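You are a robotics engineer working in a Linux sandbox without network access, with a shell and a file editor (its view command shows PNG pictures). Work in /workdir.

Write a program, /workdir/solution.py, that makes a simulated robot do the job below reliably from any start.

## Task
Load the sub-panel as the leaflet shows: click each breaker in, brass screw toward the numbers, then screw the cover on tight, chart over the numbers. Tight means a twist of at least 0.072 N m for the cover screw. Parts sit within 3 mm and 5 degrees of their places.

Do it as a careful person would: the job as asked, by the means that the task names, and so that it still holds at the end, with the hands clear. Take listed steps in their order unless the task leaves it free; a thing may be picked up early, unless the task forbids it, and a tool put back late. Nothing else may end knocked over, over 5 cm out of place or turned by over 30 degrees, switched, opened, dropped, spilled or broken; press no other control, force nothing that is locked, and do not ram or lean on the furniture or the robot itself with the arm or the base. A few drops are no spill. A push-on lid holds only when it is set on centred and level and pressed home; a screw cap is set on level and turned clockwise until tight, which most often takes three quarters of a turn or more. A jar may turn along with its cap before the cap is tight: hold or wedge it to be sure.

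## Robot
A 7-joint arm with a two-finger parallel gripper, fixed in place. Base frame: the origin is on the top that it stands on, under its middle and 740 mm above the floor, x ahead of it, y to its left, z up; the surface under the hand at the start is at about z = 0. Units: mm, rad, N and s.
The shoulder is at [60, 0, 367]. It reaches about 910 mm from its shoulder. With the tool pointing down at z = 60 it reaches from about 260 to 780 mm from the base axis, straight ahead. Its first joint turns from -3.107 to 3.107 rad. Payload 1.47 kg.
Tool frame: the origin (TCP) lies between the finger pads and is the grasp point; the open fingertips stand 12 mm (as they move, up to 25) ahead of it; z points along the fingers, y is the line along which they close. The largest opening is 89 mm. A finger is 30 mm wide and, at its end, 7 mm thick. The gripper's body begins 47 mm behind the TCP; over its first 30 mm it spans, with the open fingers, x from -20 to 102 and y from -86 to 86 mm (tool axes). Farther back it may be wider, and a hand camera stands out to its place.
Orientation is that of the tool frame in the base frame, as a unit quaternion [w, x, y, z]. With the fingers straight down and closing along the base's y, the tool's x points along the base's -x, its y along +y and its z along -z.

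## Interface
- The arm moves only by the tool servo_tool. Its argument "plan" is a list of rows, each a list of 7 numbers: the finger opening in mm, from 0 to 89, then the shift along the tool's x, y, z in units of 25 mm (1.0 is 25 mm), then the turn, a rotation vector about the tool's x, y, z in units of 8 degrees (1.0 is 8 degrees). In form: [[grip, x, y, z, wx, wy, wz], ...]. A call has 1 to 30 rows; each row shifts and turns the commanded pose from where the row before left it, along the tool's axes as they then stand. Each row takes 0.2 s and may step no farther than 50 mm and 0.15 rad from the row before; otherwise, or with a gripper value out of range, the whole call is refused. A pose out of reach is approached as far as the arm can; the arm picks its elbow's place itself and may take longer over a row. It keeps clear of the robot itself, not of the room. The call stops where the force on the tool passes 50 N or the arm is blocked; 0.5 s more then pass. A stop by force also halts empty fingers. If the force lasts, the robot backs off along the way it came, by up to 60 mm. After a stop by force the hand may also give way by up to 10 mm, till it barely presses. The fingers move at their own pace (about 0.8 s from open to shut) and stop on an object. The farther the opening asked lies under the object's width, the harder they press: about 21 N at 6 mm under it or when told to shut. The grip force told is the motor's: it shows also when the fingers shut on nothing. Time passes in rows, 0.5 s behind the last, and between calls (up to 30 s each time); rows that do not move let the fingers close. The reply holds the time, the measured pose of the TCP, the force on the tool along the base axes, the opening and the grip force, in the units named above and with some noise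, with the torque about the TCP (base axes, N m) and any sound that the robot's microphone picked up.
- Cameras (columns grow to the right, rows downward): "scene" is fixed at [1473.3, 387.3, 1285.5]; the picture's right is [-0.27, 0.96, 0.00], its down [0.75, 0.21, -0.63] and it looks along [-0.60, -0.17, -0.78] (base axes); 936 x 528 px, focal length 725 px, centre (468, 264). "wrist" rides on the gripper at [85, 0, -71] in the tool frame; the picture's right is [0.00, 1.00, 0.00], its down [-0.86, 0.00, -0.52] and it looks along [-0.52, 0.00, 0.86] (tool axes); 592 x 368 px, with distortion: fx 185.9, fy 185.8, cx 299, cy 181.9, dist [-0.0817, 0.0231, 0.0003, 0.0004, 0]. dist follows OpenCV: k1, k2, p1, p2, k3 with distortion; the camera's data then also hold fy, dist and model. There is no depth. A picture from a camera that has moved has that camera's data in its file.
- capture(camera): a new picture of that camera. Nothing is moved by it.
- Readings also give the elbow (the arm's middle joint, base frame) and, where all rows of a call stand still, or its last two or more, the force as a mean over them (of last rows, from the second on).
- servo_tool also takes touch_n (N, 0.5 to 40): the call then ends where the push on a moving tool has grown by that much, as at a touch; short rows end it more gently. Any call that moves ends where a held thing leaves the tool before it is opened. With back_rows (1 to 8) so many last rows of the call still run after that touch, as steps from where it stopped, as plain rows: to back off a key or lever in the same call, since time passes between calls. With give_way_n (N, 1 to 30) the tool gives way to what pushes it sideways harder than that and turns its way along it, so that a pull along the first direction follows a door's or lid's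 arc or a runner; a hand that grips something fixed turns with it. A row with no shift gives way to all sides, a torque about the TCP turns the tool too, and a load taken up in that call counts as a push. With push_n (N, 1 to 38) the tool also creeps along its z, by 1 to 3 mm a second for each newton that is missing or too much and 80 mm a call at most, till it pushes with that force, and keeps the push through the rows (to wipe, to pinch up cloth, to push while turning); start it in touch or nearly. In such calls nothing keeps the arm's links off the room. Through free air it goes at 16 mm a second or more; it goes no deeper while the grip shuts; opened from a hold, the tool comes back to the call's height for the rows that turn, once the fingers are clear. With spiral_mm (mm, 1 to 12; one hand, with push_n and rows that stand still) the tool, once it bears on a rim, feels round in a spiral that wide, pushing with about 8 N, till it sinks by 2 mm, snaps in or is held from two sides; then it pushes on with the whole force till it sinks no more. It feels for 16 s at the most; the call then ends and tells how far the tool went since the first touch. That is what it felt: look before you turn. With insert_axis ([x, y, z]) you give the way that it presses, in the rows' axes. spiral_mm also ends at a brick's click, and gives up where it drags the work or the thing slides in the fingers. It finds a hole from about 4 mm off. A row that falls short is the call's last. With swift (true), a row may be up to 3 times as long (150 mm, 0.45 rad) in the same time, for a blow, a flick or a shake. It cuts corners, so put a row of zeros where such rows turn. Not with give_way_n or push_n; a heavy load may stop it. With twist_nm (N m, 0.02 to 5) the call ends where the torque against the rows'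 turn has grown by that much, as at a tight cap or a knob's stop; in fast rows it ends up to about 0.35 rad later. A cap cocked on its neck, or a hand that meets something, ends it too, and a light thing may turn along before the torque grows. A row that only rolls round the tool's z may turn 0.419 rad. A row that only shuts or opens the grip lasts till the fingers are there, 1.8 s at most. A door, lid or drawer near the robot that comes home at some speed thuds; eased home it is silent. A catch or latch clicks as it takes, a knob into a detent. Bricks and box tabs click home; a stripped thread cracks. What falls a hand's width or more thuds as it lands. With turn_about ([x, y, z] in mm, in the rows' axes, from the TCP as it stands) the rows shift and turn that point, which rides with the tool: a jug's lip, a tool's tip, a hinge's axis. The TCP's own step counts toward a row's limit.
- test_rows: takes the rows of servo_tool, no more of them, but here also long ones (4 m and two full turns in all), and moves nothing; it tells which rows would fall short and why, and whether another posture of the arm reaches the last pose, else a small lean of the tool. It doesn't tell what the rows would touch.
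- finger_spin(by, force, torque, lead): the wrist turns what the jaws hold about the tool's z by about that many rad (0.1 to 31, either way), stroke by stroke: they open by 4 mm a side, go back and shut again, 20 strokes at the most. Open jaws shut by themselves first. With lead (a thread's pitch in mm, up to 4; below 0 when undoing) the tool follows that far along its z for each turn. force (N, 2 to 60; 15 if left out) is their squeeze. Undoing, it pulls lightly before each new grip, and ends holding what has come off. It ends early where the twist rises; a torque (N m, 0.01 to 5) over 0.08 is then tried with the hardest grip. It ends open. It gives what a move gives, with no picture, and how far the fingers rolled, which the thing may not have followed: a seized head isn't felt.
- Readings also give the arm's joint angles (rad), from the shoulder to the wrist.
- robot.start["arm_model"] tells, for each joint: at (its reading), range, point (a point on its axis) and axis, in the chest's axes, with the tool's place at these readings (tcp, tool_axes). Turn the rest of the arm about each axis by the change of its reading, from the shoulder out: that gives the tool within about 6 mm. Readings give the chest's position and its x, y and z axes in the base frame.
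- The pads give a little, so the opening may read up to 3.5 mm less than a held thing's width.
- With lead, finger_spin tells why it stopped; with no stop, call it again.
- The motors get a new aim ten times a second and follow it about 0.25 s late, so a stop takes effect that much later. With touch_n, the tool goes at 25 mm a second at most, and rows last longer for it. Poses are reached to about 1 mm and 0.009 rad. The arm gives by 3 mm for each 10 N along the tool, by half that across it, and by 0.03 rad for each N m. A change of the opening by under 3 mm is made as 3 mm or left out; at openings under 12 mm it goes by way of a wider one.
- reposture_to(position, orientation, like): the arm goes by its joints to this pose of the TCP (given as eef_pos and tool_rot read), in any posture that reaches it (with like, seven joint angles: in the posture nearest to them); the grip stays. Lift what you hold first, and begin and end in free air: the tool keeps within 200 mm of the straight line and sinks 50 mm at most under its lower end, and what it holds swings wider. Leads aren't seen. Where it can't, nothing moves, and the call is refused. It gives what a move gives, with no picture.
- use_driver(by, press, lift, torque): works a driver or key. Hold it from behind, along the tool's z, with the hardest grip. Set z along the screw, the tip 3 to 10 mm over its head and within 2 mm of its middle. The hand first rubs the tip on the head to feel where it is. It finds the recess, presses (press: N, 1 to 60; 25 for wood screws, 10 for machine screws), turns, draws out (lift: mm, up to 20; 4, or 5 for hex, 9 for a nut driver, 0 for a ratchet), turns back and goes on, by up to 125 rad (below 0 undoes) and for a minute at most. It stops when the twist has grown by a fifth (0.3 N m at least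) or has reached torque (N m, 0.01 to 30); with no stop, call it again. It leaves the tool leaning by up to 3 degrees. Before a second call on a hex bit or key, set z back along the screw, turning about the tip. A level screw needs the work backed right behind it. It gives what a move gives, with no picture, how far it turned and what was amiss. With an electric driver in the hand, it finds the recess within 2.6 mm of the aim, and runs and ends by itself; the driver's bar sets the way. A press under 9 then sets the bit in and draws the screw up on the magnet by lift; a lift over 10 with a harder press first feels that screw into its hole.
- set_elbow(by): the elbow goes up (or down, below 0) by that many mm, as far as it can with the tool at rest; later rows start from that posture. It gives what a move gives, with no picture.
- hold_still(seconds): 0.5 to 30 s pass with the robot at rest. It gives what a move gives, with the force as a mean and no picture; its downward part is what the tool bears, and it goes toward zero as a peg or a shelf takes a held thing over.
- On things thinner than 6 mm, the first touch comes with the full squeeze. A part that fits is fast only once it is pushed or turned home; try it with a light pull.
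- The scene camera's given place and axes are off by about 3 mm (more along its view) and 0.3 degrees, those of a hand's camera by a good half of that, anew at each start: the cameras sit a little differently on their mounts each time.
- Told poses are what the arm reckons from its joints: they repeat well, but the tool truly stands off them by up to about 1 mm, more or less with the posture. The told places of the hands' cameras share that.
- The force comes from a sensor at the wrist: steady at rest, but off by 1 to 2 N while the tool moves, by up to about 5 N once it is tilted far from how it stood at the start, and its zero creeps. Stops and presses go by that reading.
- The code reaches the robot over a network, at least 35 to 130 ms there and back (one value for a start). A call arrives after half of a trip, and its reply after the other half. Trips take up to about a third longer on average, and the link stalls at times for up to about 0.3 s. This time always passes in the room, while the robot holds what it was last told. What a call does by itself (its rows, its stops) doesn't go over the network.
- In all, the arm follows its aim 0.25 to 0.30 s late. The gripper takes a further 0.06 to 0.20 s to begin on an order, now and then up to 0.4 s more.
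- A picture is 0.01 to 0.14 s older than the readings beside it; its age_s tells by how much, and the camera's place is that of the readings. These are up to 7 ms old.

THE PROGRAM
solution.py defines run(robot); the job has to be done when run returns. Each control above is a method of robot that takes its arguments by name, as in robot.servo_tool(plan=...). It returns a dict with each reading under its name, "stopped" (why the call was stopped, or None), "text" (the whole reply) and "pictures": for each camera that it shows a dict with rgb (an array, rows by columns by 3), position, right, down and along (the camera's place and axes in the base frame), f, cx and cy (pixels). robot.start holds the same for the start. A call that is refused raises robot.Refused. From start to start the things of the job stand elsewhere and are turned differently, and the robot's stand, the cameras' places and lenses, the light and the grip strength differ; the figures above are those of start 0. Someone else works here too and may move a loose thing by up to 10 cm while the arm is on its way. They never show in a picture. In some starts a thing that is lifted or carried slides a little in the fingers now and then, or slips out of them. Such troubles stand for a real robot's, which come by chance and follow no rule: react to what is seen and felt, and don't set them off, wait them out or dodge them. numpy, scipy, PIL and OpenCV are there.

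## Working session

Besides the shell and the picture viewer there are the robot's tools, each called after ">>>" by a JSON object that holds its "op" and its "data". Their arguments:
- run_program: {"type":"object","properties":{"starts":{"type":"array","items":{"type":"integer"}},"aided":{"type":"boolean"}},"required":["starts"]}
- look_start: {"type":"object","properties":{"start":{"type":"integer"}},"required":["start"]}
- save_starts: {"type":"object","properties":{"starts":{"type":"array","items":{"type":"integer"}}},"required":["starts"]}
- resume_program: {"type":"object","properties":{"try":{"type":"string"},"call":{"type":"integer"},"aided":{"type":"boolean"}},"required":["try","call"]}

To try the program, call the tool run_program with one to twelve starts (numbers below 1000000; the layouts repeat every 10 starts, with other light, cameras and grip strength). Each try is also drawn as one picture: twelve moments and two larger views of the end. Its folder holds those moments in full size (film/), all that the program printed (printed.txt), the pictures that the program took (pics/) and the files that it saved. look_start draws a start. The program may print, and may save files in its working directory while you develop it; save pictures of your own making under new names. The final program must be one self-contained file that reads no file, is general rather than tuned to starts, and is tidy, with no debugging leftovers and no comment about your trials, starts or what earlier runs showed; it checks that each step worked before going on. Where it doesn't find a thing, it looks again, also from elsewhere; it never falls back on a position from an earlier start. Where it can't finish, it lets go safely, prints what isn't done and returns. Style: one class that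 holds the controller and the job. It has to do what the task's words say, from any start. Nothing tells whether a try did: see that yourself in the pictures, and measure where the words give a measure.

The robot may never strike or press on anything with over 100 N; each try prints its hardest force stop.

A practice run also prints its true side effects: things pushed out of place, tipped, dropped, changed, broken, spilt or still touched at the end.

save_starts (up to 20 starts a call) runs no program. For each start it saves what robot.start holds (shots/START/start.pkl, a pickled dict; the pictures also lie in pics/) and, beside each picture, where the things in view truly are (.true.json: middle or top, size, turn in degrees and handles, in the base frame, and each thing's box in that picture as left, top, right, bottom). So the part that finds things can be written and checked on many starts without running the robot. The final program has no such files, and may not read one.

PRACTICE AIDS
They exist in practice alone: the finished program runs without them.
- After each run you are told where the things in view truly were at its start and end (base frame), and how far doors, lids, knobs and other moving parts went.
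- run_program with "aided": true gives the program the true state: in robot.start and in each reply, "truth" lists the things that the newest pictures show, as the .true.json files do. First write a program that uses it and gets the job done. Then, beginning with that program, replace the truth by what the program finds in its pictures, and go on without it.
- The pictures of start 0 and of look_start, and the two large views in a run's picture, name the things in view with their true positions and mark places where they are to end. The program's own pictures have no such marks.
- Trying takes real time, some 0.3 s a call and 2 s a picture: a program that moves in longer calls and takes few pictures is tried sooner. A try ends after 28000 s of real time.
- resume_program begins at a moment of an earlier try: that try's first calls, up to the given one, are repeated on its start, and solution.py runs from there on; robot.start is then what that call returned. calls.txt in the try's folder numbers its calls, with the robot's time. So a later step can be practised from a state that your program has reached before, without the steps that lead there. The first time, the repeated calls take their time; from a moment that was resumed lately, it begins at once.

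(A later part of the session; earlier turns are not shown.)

>>> {"op": "run_program", "data": {"starts": [70,71,72,73,74,75,76,77,78,79], "aided": true}}

```text
start 70: the program ran to its end; ended at 1911 s after 1062 calls; force stops 0; side effects: none; picture: runs/036_start70/film.png
truly, at the start (base frame, mm): grey sub-panel middle [605.0, 89.0, 33.0], turned 45.0 degrees; sub-panel cover middle [741.0, 437.0, 29.0], turned 119.0 degrees; twenty amp breaker middle [294.0, -316.0, 12.0], turned -46.0 degrees; ground fault breaker middle [362.0, -12.0, 12.0], turned 56.0 degrees; ground fault breaker middle [339.0, 141.0, 12.0], turned 40.0 degrees; fifteen amp breaker middle [460.0, 206.0, 12.0], turned 157.0 degrees; twenty amp breaker middle [530.0, -163.0, 12.0], turned 58.0 degrees; fifteen amp breaker middle [357.0, -209.0, 12.0], turned -41.0 degrees; ground fault breaker middle [185.0, -74.0, 37.0], turned -30.0 degrees; fifteen amp breaker middle [268.0, 62.0, 12.0], turned 53.0 degrees; twenty amp breaker middle [463.0, -264.0, 12.0], turned 166.0 degrees; fifteen amp breaker middle [343.0, -111.0, 37.0], turned 43.0 degrees; cover screw middle [436.0, -345.0, 4.0], turned -75.0 degrees; cover screw middle [408.0, 82.0, 4.0], turned 0.0 degrees; cross screwdriver middle [727.0, -30.0, 15.0], turned 51.0 degrees
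truly, at the end (base frame, mm): grey sub-panel middle [605.0, 89.0, 33.0], turned 45.0 degrees; sub-panel cover middle [605.0, 90.0, 79.0], turned 45.0 degrees; twenty amp breaker middle [668.0, 151.0, 53.0], turned 45.0 degrees; ground fault breaker middle [560.0, 44.0, 53.0], turned 45.0 degrees; ground fault breaker middle [632.0, 115.0, 53.0], turned 45.0 degrees; fifteen amp breaker middle [614.0, 98.0, 53.0], turned 45.0 degrees; twenty amp breaker middle [596.0, 80.0, 53.0], turned 45.0 degrees; fifteen amp breaker middle [650.0, 133.0, 53.0], turned 45.0 degrees; ground fault breaker middle [542.0, 26.0, 53.0], turned 45.0 degrees; fifteen amp breaker middle [686.0, 169.0, 53.0], turned 45.0 degrees; twenty amp breaker middle [524.0, 8.0, 53.0], turned 45.0 degrees; fifteen amp breaker middle [578.0, 62.0, 53.0], turned 45.0 degrees; cover screw middle [670.0, 23.0, 63.0], turned 62.0 degrees
The sub-panel is loaded and its cover is screwed on tight.
filled 10 calls 1061

start 71: the program ran to its end; ended at 1793 s after 1026 calls; force stops 0; side effects: none; picture: runs/036_start71/film.png
truly, at the start (base frame, mm): grey sub-panel middle [576.0, 122.0, 33.0], turned 45.0 degrees; sub-panel cover middle [741.0, 464.0, 29.0], turned 154.0 degrees; twenty amp breaker middle [301.0, -309.0, 12.0], turned 114.0 degrees; ground fault breaker middle [335.0, 136.0, 12.0], turned -14.0 degrees; ground fault breaker middle [459.0, -141.0, 12.0], turned -6.0 degrees; fifteen amp breaker middle [295.0, 29.0, 12.0], turned -134.0 degrees; twenty amp breaker middle [294.0, -142.0, 12.0], turned -121.0 degrees; fifteen amp breaker middle [501.0, -211.0, 12.0], turned -21.0 degrees; ground fault breaker middle [379.0, -45.0, 12.0], turned 98.0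 degrees; fifteen amp breaker middle [407.0, 221.0, 12.0], turned -42.0 degrees; twenty amp breaker middle [434.0, -279.0, 12.0], turned 157.0 degrees; fifteen amp breaker middle [207.0, -191.0, 12.0], turned -160.0 degrees; cover screw middle [260.0, -248.0, 4.0], turned -46.0 degrees; cross screwdriver middle [661.0, -36.0, 15.0], turned 42.0 degrees
truly, at the end (base frame, mm): grey sub-panel middle [576.0, 122.0, 33.0], turned 45.0 degrees; sub-panel cover middle [576.0, 122.0, 79.0], turned 45.0 degrees; twenty amp breaker middle [495.0, 41.0, 53.0], turned 45.0 degrees; ground fault breaker middle [603.0, 149.0, 53.0], turned 45.0 degrees; ground fault breaker middle [531.0, 77.0, 53.0], turned 45.0 degrees; fifteen amp breaker middle [549.0, 95.0, 53.0], turned 45.0 degrees; twenty amp breaker middle [567.0, 113.0, 53.0], turned 45.0 degrees; fifteen amp breaker middle [621.0, 167.0, 53.0], turned 45.0 degrees; ground fault breaker middle [513.0, 59.0, 53.0], turned 45.0 degrees; fifteen amp breaker middle [657.0, 203.0, 53.0], turned 45.0 degrees; twenty amp breaker middle [639.0, 185.0, 53.0], turned 45.0 degrees; fifteen amp breaker middle [585.0, 131.0, 53.0], turned 45.0 degrees; cover screw middle [641.0, 57.0, 63.0], turned -139.0 degrees
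The sub-panel is loaded and its cover is screwed on tight.
filled 10 calls 1024

start 72: the program ran to its end; ended at 1732 s after 979 calls; force stops 0; side effects: none; picture: runs/036_start72/film.png
truly, at the start (base frame, mm): grey sub-panel middle [534.0, -184.0, 33.0], turned 95.0 degrees; sub-panel cover middle [895.0, -140.0, 26.0], turned -66.0 degrees; twenty amp breaker middle [3.0, -406.0, 12.0], turned 94.0 degrees; ground fault breaker middle [131.0, -453.0, 12.0], turned -86.0 degrees; ground fault breaker middle [331.0, -164.0, 12.0], turned -37.0 degrees; fifteen amp breaker middle [201.0, -141.0, 37.0], turned 0.0 degrees; twenty amp breaker middle [196.0, -43.0, 12.0], turned 3.0 degrees; fifteen amp breaker middle [217.0, -337.0, 12.0], turned 174.0 degrees; ground fault breaker middle [211.0, -234.0, 12.0], turned 177.0 degrees; fifteen amp breaker middle [331.0, -282.0, 12.0], turned 125.0 degrees; twenty amp breaker middle [107.0, -329.0, 37.0], turned 91.0 degrees; fifteen amp breaker middle [295.0, -401.0, 12.0], turned 2.0 degrees; cover screw middle [76.0, -205.0, 4.0], turned -54.0 degrees; cover screw middle [29.0, -321.0, 4.0], turned 131.0 degrees; cross screwdriver middle [473.0, -404.0, 15.0], turned 7.0 degrees; leaflet middle [379.0, 129.0, 133.0], turned 0.0 degrees
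truly, at the end (base frame, mm): grey sub-panel middle [534.0, -184.0, 33.0], turned 95.0 degrees; sub-panel cover middle [534.0, -184.0, 79.0], turned 95.0 degrees; twenty amp breaker middle [536.0, -197.0, 53.0], turned 95.0 degrees; ground fault breaker middle [540.0, -248.0, 53.0], turned 95.0 degrees; ground fault breaker middle [531.0, -146.0, 53.0], turned 95.0 degrees; fifteen amp breaker middle [538.0, -222.0, 53.0], turned 95.0 degrees; twenty amp breaker middle [527.0, -96.0, 53.0], turned 95.0 degrees; fifteen amp breaker middle [529.0, -121.0, 53.0], turned 95.0 degrees; ground fault breaker middle [542.0, -273.0, 53.0], turned 95.0 degrees; fifteen amp breaker middle [524.0, -70.0, 53.0], turned 95.0 degrees; twenty amp breaker middle [544.0, -298.0, 53.0], turned 95.0 degrees; fifteen amp breaker middle [533.0, -172.0, 53.0], turned 95.0 degrees; cover screw middle [626.0, -176.0, 63.0], turned 20.0 degrees; cross screwdriver middle [473.0, -407.0, 15.0], turned 6.0 degrees
The sub-panel is loaded and its cover is screwed on tight.
filled 10 calls 977

start 73: the program ran to its end; ended at 2178 s after 1240 calls; force stops 0; side effects: none; picture: runs/036_start73/film.png
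truly, at the start (base frame, mm): grey sub-panel middle [605.0, 18.0, 33.0], turned 45.0 degrees; sub-panel cover middle [812.0, 270.0, 29.0], turned -58.0 degrees; twenty amp breaker middle [510.0, -275.0, 12.0], turned -71.0 degrees; ground fault breaker middle [326.0, -431.0, 12.0], turned -120.0 degrees; ground fault breaker middle [354.0, -70.0, 12.0], turned -60.0 degrees; fifteen amp breaker middle [216.0, -258.0, 37.0], turned 130.0 degrees; twenty amp breaker middle [440.0, 138.0, 12.0], turned 77.0 degrees; fifteen amp breaker middle [289.0, -316.0, 12.0], turned -51.0 degrees; ground fault breaker middle [444.0, -151.0, 12.0], turned -24.0 degrees; fifteen amp breaker middle [339.0, 62.0, 12.0], turned 105.0 degrees; twenty amp breaker middle [450.0, -382.0, 12.0], turned -84.0 degrees; fifteen amp breaker middle [326.0, -214.0, 12.0], turned -38.0 degrees; cover screw middle [360.0, -275.0, 4.0], turned 46.0 degrees; cover screw middle [397.0, 5.0, 4.0], turned -72.0 degrees; leaflet middle [319.0, 293.0, 133.0], turned 46.0 degrees
truly, at the end (base frame, mm): grey sub-panel middle [605.0, 18.0, 33.0], turned 45.0 degrees; sub-panel cover middle [605.0, 17.0, 79.0], turned 45.0 degrees; twenty amp breaker middle [524.0, -63.0, 53.0], turned 45.0 degrees; ground fault breaker middle [560.0, -27.0, 53.0], turned 45.0 degrees; ground fault breaker middle [542.0, -45.0, 53.0], turned 45.0 degrees; fifteen amp breaker middle [578.0, -9.0, 53.0], turned 45.0 degrees; twenty amp breaker middle [668.0, 81.0, 53.0], turned 45.0 degrees; fifteen amp breaker middle [650.0, 63.0, 53.0], turned 45.0 degrees; ground fault breaker middle [632.0, 45.0, 53.0], turned 45.0 degrees; fifteen amp breaker middle [614.0, 27.0, 53.0], turned 45.0 degrees; twenty amp breaker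 middle [596.0, 9.0, 53.0], turned 45.0 degrees; fifteen amp breaker middle [686.0, 99.0, 53.0], turned 45.0 degrees; cover screw middle [670.0, -47.0, 63.0], turned -137.0 degrees
The sub-panel is loaded and its cover is screwed on tight.
filled 10 calls 1240

start 74: the program ran to its end; ended at 2984 s after 1578 calls; force stops 0; side effects: none; picture: runs/036_start74/film.png
truly, at the start (base frame, mm): grey sub-panel middle [573.0, 119.0, 33.0], turned 44.0 degrees; sub-panel cover middle [756.0, 476.0, 29.0], turned 44.0 degrees; twenty amp breaker middle [357.0, -172.0, 12.0], turned -21.0 degrees; ground fault breaker middle [260.0, 35.0, 12.0], turned -55.0 degrees; ground fault breaker middle [213.0, -181.0, 12.0], turned 135.0 degrees; fifteen amp breaker middle [545.0, -182.0, 12.0], turned 171.0 degrees; twenty amp breaker middle [465.0, -92.0, 12.0], turned -134.0 degrees; fifteen amp breaker middle [437.0, -143.0, 37.0], turned 43.0 degrees; ground fault breaker middle [472.0, 278.0, 12.0], turned 179.0 degrees; fifteen amp breaker middle [380.0, -20.0, 12.0], turned -93.0 degrees; twenty amp breaker middle [256.0, -293.0, 12.0], turned 67.0 degrees; fifteen amp breaker middle [295.0, -83.0, 12.0], turned -115.0 degrees; cover screw middle [320.0, -161.0, 4.0], turned 163.0 degrees; cover screw middle [323.0, 156.0, 4.0], turned -24.0 degrees; leaflet middle [347.0, 430.0, 133.0], turned 50.0 degrees
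truly, at the end (base frame, mm): grey sub-panel middle [574.0, 119.0, 33.0], turned 44.0 degrees; sub-panel cover middle [574.0, 119.0, 79.0], turned 43.0 degrees; twenty amp breaker middle [638.0, 180.0, 53.0], turned 43.0 degrees; ground fault breaker middle [528.0, 75.0, 53.0], turned 43.0 degrees; ground fault breaker middle [510.0, 57.0, 53.0], turned 43.0 degrees; fifteen amp breaker middle [583.0, 127.0, 53.0], turned 44.0 degrees; twenty amp breaker middle [565.0, 110.0, 53.0], turned 44.0 degrees; fifteen amp breaker middle [547.0, 92.0, 53.0], turned 44.0 degrees; ground fault breaker middle [602.0, 145.0, 53.0], turned 43.0 degrees; fifteen amp breaker middle [657.0, 198.0, 53.0], turned 44.0 degrees; twenty amp breaker middle [492.0, 40.0, 53.0], turned 44.0 degrees; fifteen amp breaker middle [620.0, 162.0, 53.0], turned 44.0 degrees; cover screw middle [638.0, 52.0, 63.0], turned -135.0 degrees
The sub-panel is loaded and its cover is screwed on tight.
filled 10 calls 1577

start 75: the program ran to its end; ended at 1779 s after 927 calls; force stops 0; side effects: none; picture: runs/036_start75/film.png
truly, at the start (base frame, mm): grey sub-panel middle [605.0, 18.0, 33.0], turned 45.0 degrees; sub-panel cover middle [749.0, 326.0, 29.0], turned -46.0 degrees; twenty amp breaker middle [352.0, -429.0, 12.0], turned -29.0 degrees; ground fault breaker middle [348.0, -80.0, 12.0], turned 35.0 degrees; ground fault breaker middle [523.0, -220.0, 12.0], turned -58.0 degrees; fifteen amp breaker middle [365.0, 57.0, 12.0], turned -159.0 degrees; twenty amp breaker middle [473.0, -348.0, 12.0], turned -48.0 degrees; fifteen amp breaker middle [281.0, -356.0, 12.0], turned 49.0 degrees; ground fault breaker middle [564.0, 250.0, 12.0], turned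 46.0 degrees; fifteen amp breaker middle [489.0, 187.0, 12.0], turned 54.0 degrees; twenty amp breaker middle [429.0, -272.0, 12.0], turned 132.0 degrees; fifteen amp breaker middle [349.0, -242.0, 12.0], turned 121.0 degrees; cover screw middle [180.0, -256.0, 4.0], turned -9.0 degrees; cover screw middle [413.0, 87.0, 4.0], turned -174.0 degrees
truly, at the end (base frame, mm): grey sub-panel middle [605.0, 18.0, 33.0], turned 45.0 degrees; sub-panel cover middle [605.0, 18.0, 79.0], turned 45.0 degrees; twenty amp breaker middle [524.0, -63.0, 53.0], turned 45.0 degrees; ground fault breaker middle [542.0, -45.0, 53.0], turned 45.0 degrees; ground fault breaker middle [632.0, 45.0, 53.0], turned 45.0 degrees; fifteen amp breaker middle [686.0, 99.0, 53.0], turned 45.0 degrees; twenty amp breaker middle [596.0, 9.0, 53.0], turned 45.0 degrees; fifteen amp breaker middle [578.0, -9.0, 53.0], turned 45.0 degrees; ground fault breaker middle [560.0, -27.0, 53.0], turned 45.0 degrees; fifteen amp breaker middle [614.0, 27.0, 53.0], turned 45.0 degrees; twenty amp breaker middle [668.0, 81.0, 53.0], turned 45.0 degrees; fifteen amp breaker middle [650.0, 63.0, 53.0], turned 45.0 degrees; cover screw middle [670.0, -47.0, 63.0], turned -131.0 degrees; cross screwdriver middle [682.0, -119.0, 15.0], turned 40.0 degrees
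The sub-panel is loaded and its cover is screwed on tight.
filled 10 calls 927

start 76: the program ran to its end; ended at 2048 s after 1147 calls; force stops 0; side effects: none; picture: runs/036_start76/film.png
truly, at the start (base frame, mm): grey sub-panel middle [603.0, 31.0, 33.0], turned 43.0 degrees; sub-panel cover middle [792.0, 365.0, 29.0], turned 153.0 degrees; twenty amp breaker middle [512.0, -278.0, 12.0], turned 16.0 degrees; ground fault breaker middle [246.0, -252.0, 12.0], turned 144.0 degrees; ground fault breaker middle [477.0, -163.0, 37.0], turned 119.0 degrees; fifteen amp breaker middle [338.0, 26.0, 12.0], turned 94.0 degrees; twenty amp breaker middle [349.0, -464.0, 12.0], turned 53.0 degrees; fifteen amp breaker middle [417.0, -108.0, 12.0], turned 35.0 degrees; ground fault breaker middle [503.0, 195.0, 12.0], turned -75.0 degrees; fifteen amp breaker middle [217.0, -49.0, 12.0], turned -95.0 degrees; twenty amp breaker middle [444.0, -358.0, 12.0], turned -11.0 degrees; fifteen amp breaker middle [390.0, -231.0, 12.0], turned 121.0 degrees; cover screw middle [325.0, -375.0, 4.0], turned 61.0 degrees; cover screw middle [314.0, -174.0, 4.0], turned 130.0 degrees; leaflet middle [320.0, 269.0, 133.0], turned 41.0 degrees; cross screwdriver middle [700.0, -116.0, 15.0], turned 59.0 degrees
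truly, at the end (base frame, mm): grey sub-panel middle [604.0, 31.0, 33.0], turned 43.0 degrees; sub-panel cover middle [602.0, 31.0, 79.0], turned 43.0 degrees; twenty amp breaker middle [669.0, 92.0, 53.0], turned 43.0 degrees; ground fault breaker middle [557.0, -12.0, 53.0], turned 43.0 degrees; ground fault breaker middle [539.0, -29.0, 53.0], turned 43.0 degrees; fifteen amp breaker middle [650.0, 75.0, 53.0], turned 43.0 degrees; twenty amp breaker middle [594.0, 23.0, 53.0], turned 43.0 degrees; fifteen amp breaker middle [613.0, 40.0, 53.0], turned 43.0 degrees; ground fault breaker middle [631.0, 57.0, 53.0], turned 43.0 degrees; fifteen amp breaker middle [687.0, 109.0, 53.0], turned 43.0 degrees; twenty amp breaker middle [520.0, -47.0, 53.0], turned 43.0 degrees; fifteen amp breaker middle [576.0, 6.0, 53.0], turned 43.0 degrees; cover screw middle [666.0, -36.0, 63.0], turned -28.0 degrees
The sub-panel is loaded and its cover is screwed on tight.
filled 10 calls 1147

start 77: the program ran to its end; ended at 1725 s after 897 calls; force stops 0; side effects: none; picture: runs/036_start77/film.png
truly, at the start (base frame, mm): grey sub-panel middle [600.0, 30.0, 33.0], turned 42.0 degrees; sub-panel cover middle [833.0, 232.0, 29.0], turned 131.0 degrees; twenty amp breaker middle [439.0, -351.0, 12.0], turned 99.0 degrees; ground fault breaker middle [294.0, -276.0, 37.0], turned 50.0 degrees; ground fault breaker middle [547.0, -203.0, 37.0], turned 52.0 degrees; fifteen amp breaker middle [442.0, -145.0, 12.0], turned 36.0 degrees; twenty amp breaker middle [279.0, 20.0, 12.0], turned 52.0 degrees; fifteen amp breaker middle [472.0, -249.0, 37.0], turned 43.0 degrees; ground fault breaker middle [531.0, 241.0, 12.0], turned -11.0 degrees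; fifteen amp breaker middle [263.0, -323.0, 12.0], turned 52.0 degrees; twenty amp breaker middle [538.0, -301.0, 12.0], turned 13.0 degrees; fifteen amp breaker middle [346.0, -197.0, 12.0], turned -85.0 degrees; cover screw middle [413.0, 58.0, 4.0], turned -159.0 degrees; cover screw middle [333.0, -363.0, 4.0], turned -164.0 degrees
truly, at the end (base frame, mm): grey sub-panel middle [601.0, 30.0, 33.0], turned 42.0 degrees; sub-panel cover middle [601.0, 30.0, 79.0], turned 42.0 degrees; twenty amp breaker middle [516.0, -47.0, 53.0], turned 42.0 degrees; ground fault breaker middle [554.0, -13.0, 53.0], turned 42.0 degrees; ground fault breaker middle [535.0, -30.0, 53.0], turned 42.0 degrees; fifteen amp breaker middle [685.0, 107.0, 53.0], turned 42.0 degrees; twenty amp breaker middle [667.0, 90.0, 53.0], turned 42.0 degrees; fifteen amp breaker middle [573.0, 4.0, 53.0], turned 42.0 degrees; ground fault breaker middle [629.0, 56.0, 53.0], turned 42.0 degrees; fifteen amp breaker middle [610.0, 38.0, 53.0], turned 42.0 degrees; twenty amp breaker middle [592.0, 21.0, 53.0], turned 42.0 degrees; fifteen amp breaker middle [648.0, 73.0, 53.0], turned 42.0 degrees; cover screw middle [663.0, -38.0, 63.0], turned -133.0 degrees; cross screwdriver middle [675.0, -111.0, 15.0], turned 42.0 degrees
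The sub-panel is loaded and its cover is screwed on tight.
filled 10 calls 896

start 78: the program ran to its end; ended at 2307 s after 1367 calls; force stops 1, the hardest at 75 N; side effects: none; picture: runs/036_start78/film.png
truly, at the start (base frame, mm): grey sub-panel middle [614.0, 119.0, 33.0], turned -44.0 degrees; sub-panel cover middle [817.0, 369.0, 28.0], turned -69.0 degrees; twenty amp breaker middle [360.0, -431.0, 12.0], turned 105.0 degrees; ground fault breaker middle [576.0, -258.0, 12.0], turned -72.0 degrees; ground fault breaker middle [343.0, -240.0, 12.0], turned -86.0 degrees; fifteen amp breaker middle [292.0, -51.0, 37.0], turned 24.0 degrees; twenty amp breaker middle [447.0, -358.0, 12.0], turned 43.0 degrees; fifteen amp breaker middle [511.0, -253.0, 12.0], turned 107.0 degrees; ground fault breaker middle [248.0, -330.0, 12.0], turned -123.0 degrees; fifteen amp breaker middle [425.0, -138.0, 12.0], turned 16.0 degrees; twenty amp breaker middle [568.0, -82.0, 12.0], turned -42.0 degrees; fifteen amp breaker middle [474.0, 6.0, 12.0], turned 76.0 degrees; cover screw middle [345.0, 104.0, 4.0], turned -150.0 degrees; cover screw middle [532.0, -163.0, 3.0], turned 178.0 degrees; leaflet middle [291.0, 239.0, 133.0], turned 49.0 degrees
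truly, at the end (base frame, mm): grey sub-panel middle [615.0, 119.0, 33.0], turned -44.0 degrees; sub-panel cover middle [614.0, 119.0, 79.0], turned -44.0 degrees; twenty amp breaker middle [606.0, 128.0, 53.0], turned -44.0 degrees; ground fault breaker middle [642.0, 92.0, 53.0], turned -44.0 degrees; ground fault breaker middle [551.0, 180.0, 54.0], turned -44.0 degrees; fifteen amp breaker middle [588.0, 145.0, 53.0], turned -44.0 degrees; twenty amp breaker middle [532.0, 198.0, 54.0], turned -44.0 degrees; fifteen amp breaker middle [661.0, 75.0, 53.0], turned -44.0 degrees; ground fault breaker middle [569.0, 163.0, 53.0], turned -44.0 degrees; fifteen amp breaker middle [697.0, 40.0, 53.0], turned -44.0 degrees; twenty amp breaker middle [679.0, 57.0, 53.0], turned -44.0 degrees; fifteen amp breaker middle [624.0, 110.0, 53.0], turned -44.0 degrees; cover screw middle [679.0, 185.0, 63.0], turned 102.0 degrees
The sub-panel is loaded and its cover is screwed on tight.
filled 10 calls 1366

start 79: the program ran to its end; ended at 1972 s after 1070 calls; force stops 0; side effects: none; picture: runs/036_start79/film.png
truly, at the start (base frame, mm): grey sub-panel middle [534.0, 88.0, 33.0], turned 45.0 degrees; sub-panel cover middle [795.0, 377.0, 26.0], turned 123.0 degrees; twenty amp breaker middle [278.0, -340.0, 12.0], turned -122.0 degrees; ground fault breaker middle [128.0, -190.0, 12.0], turned -123.0 degrees; ground fault breaker middle [518.0, -191.0, 12.0], turned 81.0 degrees; fifteen amp breaker middle [305.0, -200.0, 12.0], turned -133.0 degrees; twenty amp breaker middle [298.0, -41.0, 12.0], turned -81.0 degrees; fifteen amp breaker middle [339.0, 128.0, 12.0], turned -48.0 degrees; ground fault breaker middle [195.0, 42.0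, 12.0], turned -98.0 degrees; fifteen amp breaker middle [452.0, 252.0, 12.0], turned 133.0 degrees; twenty amp breaker middle [431.0, -264.0, 12.0], turned 112.0 degrees; fifteen amp breaker middle [398.0, -104.0, 12.0], turned 147.0 degrees; cover screw middle [391.0, -201.0, 4.0], turned 32.0 degrees; cover screw middle [220.0, -209.0, 4.0], turned -87.0 degrees
truly, at the end (base frame, mm): grey sub-panel middle [534.0, 89.0, 33.0], turned 45.0 degrees; sub-panel cover middle [534.0, 89.0, 79.0], turned 45.0 degrees; twenty amp breaker middle [453.0, 8.0, 53.0], turned 45.0 degrees; ground fault breaker middle [489.0, 44.0, 53.0], turned 45.0 degrees; ground fault breaker middle [471.0, 26.0, 53.0], turned 45.0 degrees; fifteen amp breaker middle [507.0, 62.0, 53.0], turned 45.0 degrees; twenty amp breaker middle [597.0, 152.0, 53.0], turned 45.0 degrees; fifteen amp breaker middle [543.0, 98.0, 53.0], turned 45.0 degrees; ground fault breaker middle [561.0, 116.0, 53.0], turned 45.0 degrees; fifteen amp breaker middle [579.0, 134.0, 53.0], turned 45.0 degrees; twenty amp breaker middle [525.0, 80.0, 53.0], turned 45.0 degrees; fifteen amp breaker middle [615.0, 170.0, 53.0], turned 45.0 degrees
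The sub-panel is loaded and its cover is screwed on tight.
filled 10 calls 1067
```

```bash
cd /workdir/dev; cat rep.sh; ./rep.sh 036 160 24
```

```text
#!/bin/bash
for d in /workdir/runs/$1_start*; do echo "== $d $(grep END $d/log.txt) snaps $(grep -c 'push.*snap' $d/log.txt) highcarry $(grep -c 'carry False' $d/log.txt)"; grep "SETBACK\|stray\|spiral\|push.*None\|Error\|set lying\|breakers " $d/log.txt | cut -c1-${2:-120} | head -${3:-14}; done
== /workdir/runs/036_start70 1061 t1910 END 972.67 118.93 snaps 10 highcarry 1
124 t198 set lying 120.0 42 [444.26 -56.91]
249 t401 set lying 75.0 42 [536.62 254.85]
467 t738 set lying 120.0 42 [350.38  16.6 ]
758 t1190 SETBACK the fingers shut on the wrong width
779 t1214 breakers 0 of 0
== /workdir/runs/036_start71 1024 t1793 END 917.02 98.63 snaps 10 highcarry 2
== /workdir/runs/036_start72 977 t1732 END 879.18 96.5 snaps 10 highcarry 0
381 t575 set lying 130.0 75 [ 296.17 -115.71]
== /workdir/runs/036_start73 1240 t2178 END 1065.63 129.06 snaps 10 highcarry 0
88 t154 SETBACK the fingers met something
109 t178 breakers 9 of 9
173 t289 SETBACK the fingers met something
194 t313 breakers 8 of 8
601 t958 SETBACK the arm was stopped: stopped in row 5: the held thing left the tool; the commanded pose is now the measured one
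625 t988 breakers 0 of 0
== /workdir/runs/036_start74 1577 t2984 END 1348.94 99.06 snaps 10 highcarry 1
301 t487 set lying 90.0 42 [544.98 385.99]
469 t735 set lying 110.0 75 [ 399.78 -176.12]
901 t1684 SETBACK the screw does not go down
923 t1709 breakers 0 of 0
1029 t1944 SETBACK the screw does not go down
1051 t1970 breakers 0 of 0
1165 t2216 SETBACK the screw does not go down
1187 t2244 breakers 0 of 0
1295 t2472 SETBACK the screw does not go down
1317 t2499 breakers 0 of 0
1429 t2746 SETBACK the screw does not go down
1451 t2771 breakers 0 of 0
== /workdir/runs/036_start75 927 t1779 END 878.79 91.0 snaps 10 highcarry 0
320 t544 set lying 90.0 46.5 [ 493.27 -179.58]
== /workdir/runs/036_start76 1147 t2048 END 1003.38 96.02 snaps 10 highcarry 0
283 t461 set lying 75.0 42 [407.15  83.84]
426 t699 set lying 90.0 46.5 [ 255.39 -283.88]
460 t757 SETBACK the arm was stopped: stopped in row 2: the arm was blocked (forearm on something outside); the commanded pose is now the measured one
485 t784 breakers 1 of 1
== /workdir/runs/036_start77 896 t1724 END 889.98 102.27 snaps 10 highcarry 0
== /workdir/runs/036_start78 1366 t2307 END 1151.09 105.99 snaps 10 highcarry 0
296 t480 set lying 90.0 46.5 [ 376.49 -272.38]
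385 t617 SETBACK the arm was stopped: stopped in row 1: the held thing left the tool; the commanded pose is now the measured one
409 t642 breakers 3 of 3
844 t1282 SETBACK the arm was stopped: the force on the tool passed its limit at 75 N (the readings are from after the stop); the commanded pose is now the meas
875 t1319 breakers 0 of 0
== /workdir/runs/036_start79 1067 t1972 END 986.54 123.21 snaps 10 highcarry 1
124 t220 set lying 90.0 46.5 [ 129.38 -265.3 ]
130 t233 SETBACK the fingers shut on the wrong width
151 t258 breakers 8 of 8
389 t640 set lying 90.0 46.5 [277.5  131.08]
454 t739 set lying 120.0 42 [332.74 241.76]
476 t772 SETBACK the fingers met something
503 t805 breakers 3 of 3
506 t818 set lying 90.0 42 [556.6  369.76]
622 t1001 set lying 90.0 46.5 [330.95 -34.31]
```

```bash
cd /workdir/runs/036_start78; ls | grep -v '^v[0-9]' | head -50; cat printed.txt | head; wc log.txt; cut -c1-200 log.txt | head -220
```

```text
calls.txt
ck_0.pkl
ck_1017.pkl
ck_1052.pkl
ck_1106.pkl
ck_1197.pkl
ck_1248.pkl
ck_1259.pkl
ck_127.pkl
ck_183.pkl
ck_210.pkl
ck_253.pkl
ck_293.pkl
ck_33.pkl
ck_357.pkl
ck_433.pkl
ck_485.pkl
ck_534.pkl
ck_616.pkl
ck_712.pkl
ck_78.pkl
ck_825.pkl
film
film.png
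log.txt
pics
printed.txt
solution.py
trace.txt
The sub-panel is loaded and its cover is screwed on tight.
filled 10 calls 1366
  300  2835 14815 log.txt
0 t0 CHECKPOINT 0 stage 0
21 t23 find panel 0.9
21 t23 find cover 18 0.92 0.71 [815.49 366.93  19.45] [ 1.77 -5.85]
21 t23 find cover 45 0.84 0.75 [815.49 366.93  19.46] [ 1.78 -5.85]
21 t23 find cover 76 0.78 0.23 [928.5  397.43  52.96] [1.4  6.37]
21 t23 table 0.81 0.55 [503.03 121.62] 44.69
33 t48 find cover 18 0.91 0.85 [817.26 367.87  18.37] [ 1.97 -5.46]
33 t48 find cover 45 0.84 0.88 [817.26 367.87  18.37] [ 1.97 -5.46]
33 t48 find cover 76 0.78 0.28 [934.   406.56  52.81] [ 2.09 17.79]
33 t48 table 0.82 0.77 [504.88 121.69] 44.96
33 t48 CHECKPOINT 33 stage 1
37 t68 inspect red lying 0.99 0.38 [-0.42 -0.28  0.  ]
37 t68 inspect blue lying 0.93 0.28 [-0.06 -0.78  0.  ]
37 t68 set upright 50.0 42 [ 349.42 -334.5 ]
44 t85 carry True 20.0 61 0.0 0.92 104.24
48 t94 held 0.82 [-0.58 -0.12  0.87] [-0.11  0.22 -0.  ]
51 t98 down 1.64
57 t106 inspect yellow lying 0.79 0.0 [-1.24 -0.12  0.  ]
57 t106 inspect red upright 1.0 1.98 [0.05 0.24 0.  ]
57 t106 inspect red lying 0.99 0.15 [-0.58 -0.71  0.  ]
57 t106 inspect yellow lying 1.0 0.0 [-1.04 -0.09  0.  ]
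63 t116 carry True 20.0 49 0.0 0.42 178.8
66 t123 held 0.99 [-0.72  0.58  0.67] [ 0.3   0.57 -0.13]
66 t123 panel 0.93 [ 0.12 -0.47]
74 t135 touch [-0.3   0.55 -0.92]
75 t137 push [-0.45  0.4   0.47] [-13.1  -4.1  26.5] snap
78 t141 CHECKPOINT 78 stage 2
82 t147 inspect yellow lying 0.89 0.57 [-1.32 -0.26  0.  ]
82 t147 set upright 50.0 42 [ 363.2  -322.92]
90 t162 carry True 20.0 41 0.0 0.03 101.01
97 t170 held 0.83 [-1.15  0.02 -0.2 ] [ 0.02  0.14 -0.02]
100 t174 down 1.9
106 t183 inspect red lying 0.99 0.0 [-0.39 -0.65  0.  ]
106 t183 inspect yellow upright 1.0 1.97 [-0.5 -0.6  0. ]
112 t192 carry True 20.0 47 0.0 0.39 179.2
115 t199 held 0.6 [-0.18  0.83  0.78] [ 0.55  0.03 -0.01]
115 t199 panel 0.91 [-0.11 -0.03]
123 t210 touch [ 0.22 -0.21 -1.08]
124 t212 push [-0.14 -0.16  0.52] [-13.7  -3.8  26.2] snap
127 t217 CHECKPOINT 127 stage 3
131 t222 inspect yellow lying 0.97 0.05 [-0.51 -0.39  0.  ]
131 t222 set upright 60.0 42 [ 286.59 -251.71]
139 t238 carry True 20.0 32 0.0 0.0 99.35
147 t246 held 1.0 [-0.67 -0.01  0.26] [-0.01  1.23  0.03]
150 t250 down 2.04
155 t255 inspect yellow upright 1.0 1.74 [0.64 1.18 0.  ]
165 t269 carry True 20.0 44 0.0 0.26 178.5
171 t276 held 0.53 [-0.27 -0.27  1.86] [-0.17  0.5  -0.04]
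171 t276 panel 0.68 [0.35 0.13]
175 t284 touch [-0.8  -0.19 -8.71]
180 t293 push [-0.14 -0.6  -0.11] [-21.9  -7.1  33.8] snap
183 t297 CHECKPOINT 183 stage 4
187 t302 inspect blue upright 1.0 2.0 [-0.34 -1.69  0.  ]
193 t313 carry True 20.0 35 0.0 0.16 179.6
200 t321 held 0.61 [-1.81  0.76  2.42] [ 0.51  0.9  -0.04]
200 t321 panel 0.88 [-0.35  0.42]
206 t330 touch [ 0.5   0.38 -2.42]
207 t332 push [ 0.47  0.22 -0.62] [-14.9  -4.   26.3] snap
210 t337 CHECKPOINT 210 stage 5
214 t342 inspect red lying 0.93 0.15 [ 0.04 -0.76  0.  ]
214 t342 set upright 60.0 42 [ 299.15 -346.88]
220 t355 carry True 20.0 53 0.0 1.47 103.45
223 t362 held 1.0 [-0.54  0.04 -0.07] [ 0.03  0.74 -0.1 ]
226 t366 down 0.78
232 t373 inspect red upright 1.0 2.0 [-0.06  1.13  0.  ]
238 t385 carry True 20.0 49 0.0 0.36 178.8
241 t392 held 0.64 [-1.58  1.16  2.34] [ 0.79  0.89 -0.07]
241 t392 panel 0.89 [0.05 0.33]
249 t403 touch [-0.37 -0.19 -5.57]
250 t405 push [ 0.41  0.19 -0.75] [-15.6  -2.9  25.1] snap
253 t409 CHECKPOINT 253 stage 6
256 t413 inspect blue lying 0.81 0.37 [-1.38 -0.74  0.  ]
256 t413 set upright 50.0 42 [394.59 -10.03]
262 t427 carry True 20.0 62 0.0 0.74 104.7
266 t435 held 0.79 [-1.51 -0.03  1.39] [-0.06  0.92 -0.03]
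269 t440 down 1.79
274 t448 inspect blue upright 1.0 1.99 [-0.61 -0.11  0.  ]
280 t457 carry True 20.0 25 0.0 0.25 179.3
285 t461 held 0.69 [ 1.43  0.51 -2.73] [ 0.36 -0.67  0.02]
285 t461 panel 0.7 [ 0.2  -0.25]
289 t470 touch [-0.55 -0.15 -1.51]
290 t472 push [-0.56 -0.29 -0.11] [-16.2  -2.8  26.7] snap
293 t476 CHECKPOINT 293 stage 7
296 t480 inspect yellow lying 0.86 0.18 [-0.05  0.74  0.  ]
296 t480 set lying 90.0 46.5 [ 376.49 -272.38]
302 t492 carry True 40.0 18 2.0 0.31 75.18
306 t497 held 0.68 [-0.79  0.6   0.76] [ 0.42  0.08 -0.84]
309 t501 down 4.63
314 t507 inspect yellow lying 0.97 0.32 [-0.58  0.4   0.  ]
314 t507 set upright 50.0 42 [ 315.91 -339.98]
321 t520 carry True 20.0 32 0.0 0.02 102.03
328 t527 held 0.57 [ 0.57 -0.01  0.28] [-0.01  0.04  0.02]
331 t531 down 2.09
336 t537 inspect yellow upright 1.0 1.99 [ 1.47  0.81 -0.  ]
343 t549 carry True 20.0 47 0.0 0.37 179.1
346 t555 held 0.58 [-1.36  0.62  1.78] [ 0.39  0.73 -0.06]
346 t555 panel 0.93 [-0.43  0.64]
353 t565 touch [ 0.19  0.09 -5.7 ]
354 t568 push [ 0.49 -0.58 -0.7 ] [-17.   -2.6  26.3] snap
357 t572 CHECKPOINT 357 stage 8
360 t575 inspect blue lying 0.97 0.3 [-1.06 -0.28  0.  ]
360 t575 set upright 60.0 42 [ 409.86 -269.15]
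366 t586 carry True 20.0 47 0.0 1.25 104.03
369 t593 held 1.0 [-0.14  0.08  0.16] [ 0.06  0.76 -0.18]
372 t597 down 0.39
378 t604 inspect blue upright 1.0 2.0 [ 0.26  0.81 -0.  ]
384 t617 carry True 20.0 42 0.0 0.42 178.8
385 t617 SETBACK the arm was stopped: stopped in row 1: the held thing left the tool; the commanded pose is now the measured one
409 t642 again 0.81 [0.78 0.97 0.  ]
409 t642 again 0.86 [-0.06  0.44 -0.23]
409 t642 breakers 3 of 3
412 t652 inspect blue upright 1.0 1.62 [-1.23 -1.11  0.  ]
418 t662 carry True 20.0 43 0.0 0.43 179.6
421 t669 held 0.69 [-0.89  1.11  1.16] [ 0.72  0.36 -0.06]
421 t669 panel 0.92 [0.28 0.07]
429 t680 touch [ 0.01  0.16 -1.22]
430 t682 push [ 0.42  0.29 -0.02] [-16.4  -2.   27.1] snap
433 t687 CHECKPOINT 433 stage 9
436 t690 inspect red lying 1.0 0.12 [-1.38 -0.42  0.  ]
436 t690 set upright 60.0 42 [510.08 -23.36]
442 t701 carry True 20.0 31 0.0 0.01 101.11
443 t702 no hop 7 13 31 [-0.02  0.    0.02 -0.   -0.02  0.01  0.02]
444 t704 no hop 13 None 31 [-1.07  0.06  1.14  0.35  1.05  0.71 -1.34]
445 t705 no hop 17 None 31 [-1.16  0.17  1.23  0.36  1.1   0.89 -1.42]
446 t707 no hop 21 None 31 [-1.1   0.23  1.13  0.32  0.98  0.86 -1.32]
447 t708 no hop 25 None 31 [-1.04  0.28  1.    0.26  0.78  0.78 -1.17]
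448 t710 no hop 29 None 31 [-0.99  0.33  0.87  0.2   0.54  0.67 -1.02]
451 t711 held 1.0 [-1.36  0.01 -0.37] [ 0.01  0.95 -0.04]
454 t716 down 1.45
459 t721 no hop 0 None 48 [-1.31  0.56  1.28  0.21  0.72  0.78 -1.01]
460 t722 no hop 4 None 48 [-1.1   0.33  1.17  0.17  0.64  0.48 -0.86]
461 t724 no hop 8 None 48 [-0.87  0.17  0.98  0.12  0.62  0.27 -0.75]
462 t725 no hop 12 None 48 [-0.64  0.08  0.78  0.09  0.61  0.14 -0.67]
468 t732 inspect red upright 1.0 2.0 [-0.45  0.11  0.  ]
474 t742 carry True 20.0 35 0.0 0.42 178.5
477 t748 held 0.89 [0.54 0.25 0.39] [ 0.16  0.48 -0.  ]
477 t748 panel 0.86 [-0.13 -0.14]
481 t756 touch [-0.77 -0.15 -0.35]
482 t758 push [-0.76 -0.    1.05] [-16.8  -2.9  27.2] snap
485 t762 CHECKPOINT 485 stage 10
488 t766 inspect blue lying 0.98 0.35 [-1.05 -1.65  0.  ]
488 t766 set upright 50.0 42 [508.02 -96.3 ]
494 t778 carry True 20.0 32 0.0 0.0 100.8
501 t785 held 1.0 [0.9  0.04 0.33] [ 0.03 -0.22 -0.07]
504 t789 down 1.2
512 t799 inspect blue upright 1.0 2.0 [ 0.12 -0.2   0.  ]
518 t808 carry True 20.0 64 0.0 0.44 180.3
522 t817 held 0.51 [-1.66  0.8   2.63] [ 0.58  0.91 -0.02]
522 t817 panel 0.9 [0.11 0.36]
530 t828 touch [ 0.1   0.5  -3.13]
531 t830 push [ 0.28  0.27 -1.43] [-17.9   0.8  26.1] snap
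534 t834 CHECKPOINT 534 stage 11
540 t843 cover 0.99 [-0.95 -0.83 -1.54] [816.03 368.36  16.88] [ 2.19 -4.74]
540 t843 nearer [-120.     30.      0.28]
545 t854 slide [149.   0.   0.] [ 0.13  0.73 -0.67] [-83.71  50.04  -5.69] 21.6
548 t860 slid None [-0.4  0.9 -1.1] [ 0.03 -0.08 -0.07]
557 t874 cover 0.99 [ 1.45 14.57 -0.34] [709.39 405.29  17.87] [ 0.08 -0.03]
557 t874 lift [  2.12 -65.     3.12] [-0.17  0.   -0.98]
565 t887 gripped [0.58 0.45 0.23] 85.5
567 t892 carry True 51.0 29 2.0 0.59 147.7
575 t904 laid [ 0.12 -0.34  8.61] stopped in row 10: the force on the tool changed by as much as was asked; the commanded pose now lies on the row's line, as far along as the tool got
583 t915 cover 0.93 [  0.97   0.18 -10.06] [606.07 108.71  86.58] [ 0.1  11.51]
583 t915 panel 0.74 [ 0.29 -1.12] [  0.88 -13.76  18.84   0.89 -12.63  18.31]
589 t925 slide [149.   0.   0.] [ 0. -0. -1.] [  8.94  10.5  -18.84] 21.6
592 t930 slid None [-1.2  1.2 -0.3] [ 0.1   0.02 -0.09]
600 t942 cover 0.66 [-0.16 -3.53 -1.22] [612.08 116.63  84.95] [-2.72  1.08]
600 t942 panel 0.79 [-0.19 -0.01] [ -0.46   3.91   9.88   0.23 -10.56  24.02]
605 t950 slide [-149.   -0.   -0.] [ 0. -0. -1.] [  7.19   7.73 -24.02] 21.6
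608 t954 slid None [-1.6  0.3 -0.6] [ 0.12 -0.1   0.08]
616 t967 cover 0.99 [  0.37   0.44 -16.53] [615.53 119.4   68.01] [0.13 0.06]
616 t967 panel 0.82 [-0.09  0.68] [ 0.52 -0.58  0.34  0.53  1.37 -0.32]
616 t967 CHECKPOINT 616 stage 12
621 t977 press 114.57 [ 0.31  0.22 -0.2 ] 5
624 t982 pressed [-0.09  0.32 -0.3 ] 5
631 t992 press 89.11 [-0.05  0.05 -0.2 ] 5
634 t996 pressed [ 0.05  0.05 -0.2 ] 5
645 t1009 press 63.65 [-0.62 -0.11 -0.3 ] 5
648 t1014 pressed [-0.42 -0.21 -0.3 ] 5
654 t1023 press 38.19 [0.22 0.12 0.  ] 5
657 t1028 pressed [ 0.22 -0.08 -0.1 ] 5
663 t1036 press 12.73 [-0.14  0.06 -0.5 ] 5
666 t1041 pressed [ 0.16  0.26 -0.3 ] 5
672 t1049 press -12.73 [0.2 0.5 1. ] 5
675 t1054 pressed [-0.3  0.4 -0.2] 6
681 t1062 press -38.19 [-0.16 -0.07  0.9 ] 6
684 t1067 pressed [-0.16  0.13 -0.1 ] 7
690 t1075 press -63.65 [ 0.08 -0.13  1.  ] 7
693 t1080 pressed [ 0.08 -0.03  0.  ] 8
699 t1088 press -89.11 [0.32 0.4  0.8 ] 8
702 t1093 pressed [ 0.02  0.4  -0.2 ] 9
708 t1101 press -114.57 [-0.24  0.04  1.2 ] 9
711 t1106 pressed [-0.34 -0.46  0.  ] 10
712 t1107 CHECKPOINT 712 stage 13
738 t1137 specks [   0.93  532.   -164.      0.92  346.    108.      0.89  -22.   -246.      0.85  496.    328.      0.84    6.   -280.      0.83   44.   -318.      0.82   22.   -296.      0.81  -12. 
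741 t1143 screw 0.92 [ 535.  -168.5] 122.35
744 t1150 screw 0.91 [ 535. -168.] 122.35
749 t1160 felt -0.4
751 t1163 carry True 20.0 35 0.0 0.44 140.96
752 t1168 insert [ 0.42 -0.89 -0.17] [ 0.96  1.41 -0.54  0.98 -0.77  1.44  2.22] 8.7
754 t1172 probe [ 0.48  0.5  -1.17] 8.7
761 t1178 probe [-0.02  1.2  -1.27] 8.7
768 t1186 probe [-0.12 -1.3  -2.97] 8.7
775 t1193 probe [ 1.08  0.7  -0.87] 8.7
782 t1200 probe [-0.02 -1.4  -3.27] 8.7
789 t1208 probe [-0.52  0.   -3.07] 8.7
793 t1212 probe [ 1.38 -0.9  -1.07] 8.7
796 t1216 probe [ 0.18  2.   -1.07] 8.7
803 t1224 probe [ 0.38 -2.9  -2.97] 8.7
806 t1227 probe [-1.52  1.2  -1.07] 8.7
813 t1235 probe [-1.12 -1.7  -8.07] 8.7
825 t1249 head 8.34
825 t1249 CHECKPOINT 825 stage 14
830 t1260 screw 0.95 [350.5 107. ] -152.94
833 t1266 screw 0.9 [350.5 107.5] -150.59
838 t1274 felt -0.2
840 t1277 carry True 20.0 31 0.0 0.01 122.46
844 t1282 SETBACK the arm was stopped: the force on the tool passed its limit at 75 N (the readings are from after the stop); the commanded pose is now the measured one
847 t1286 carry True 20.0 26 0.0 0.0 111.64
853 t1294 down -0.2
875 t1319 again 0.7 [0.4  0.27 0.  ]
```

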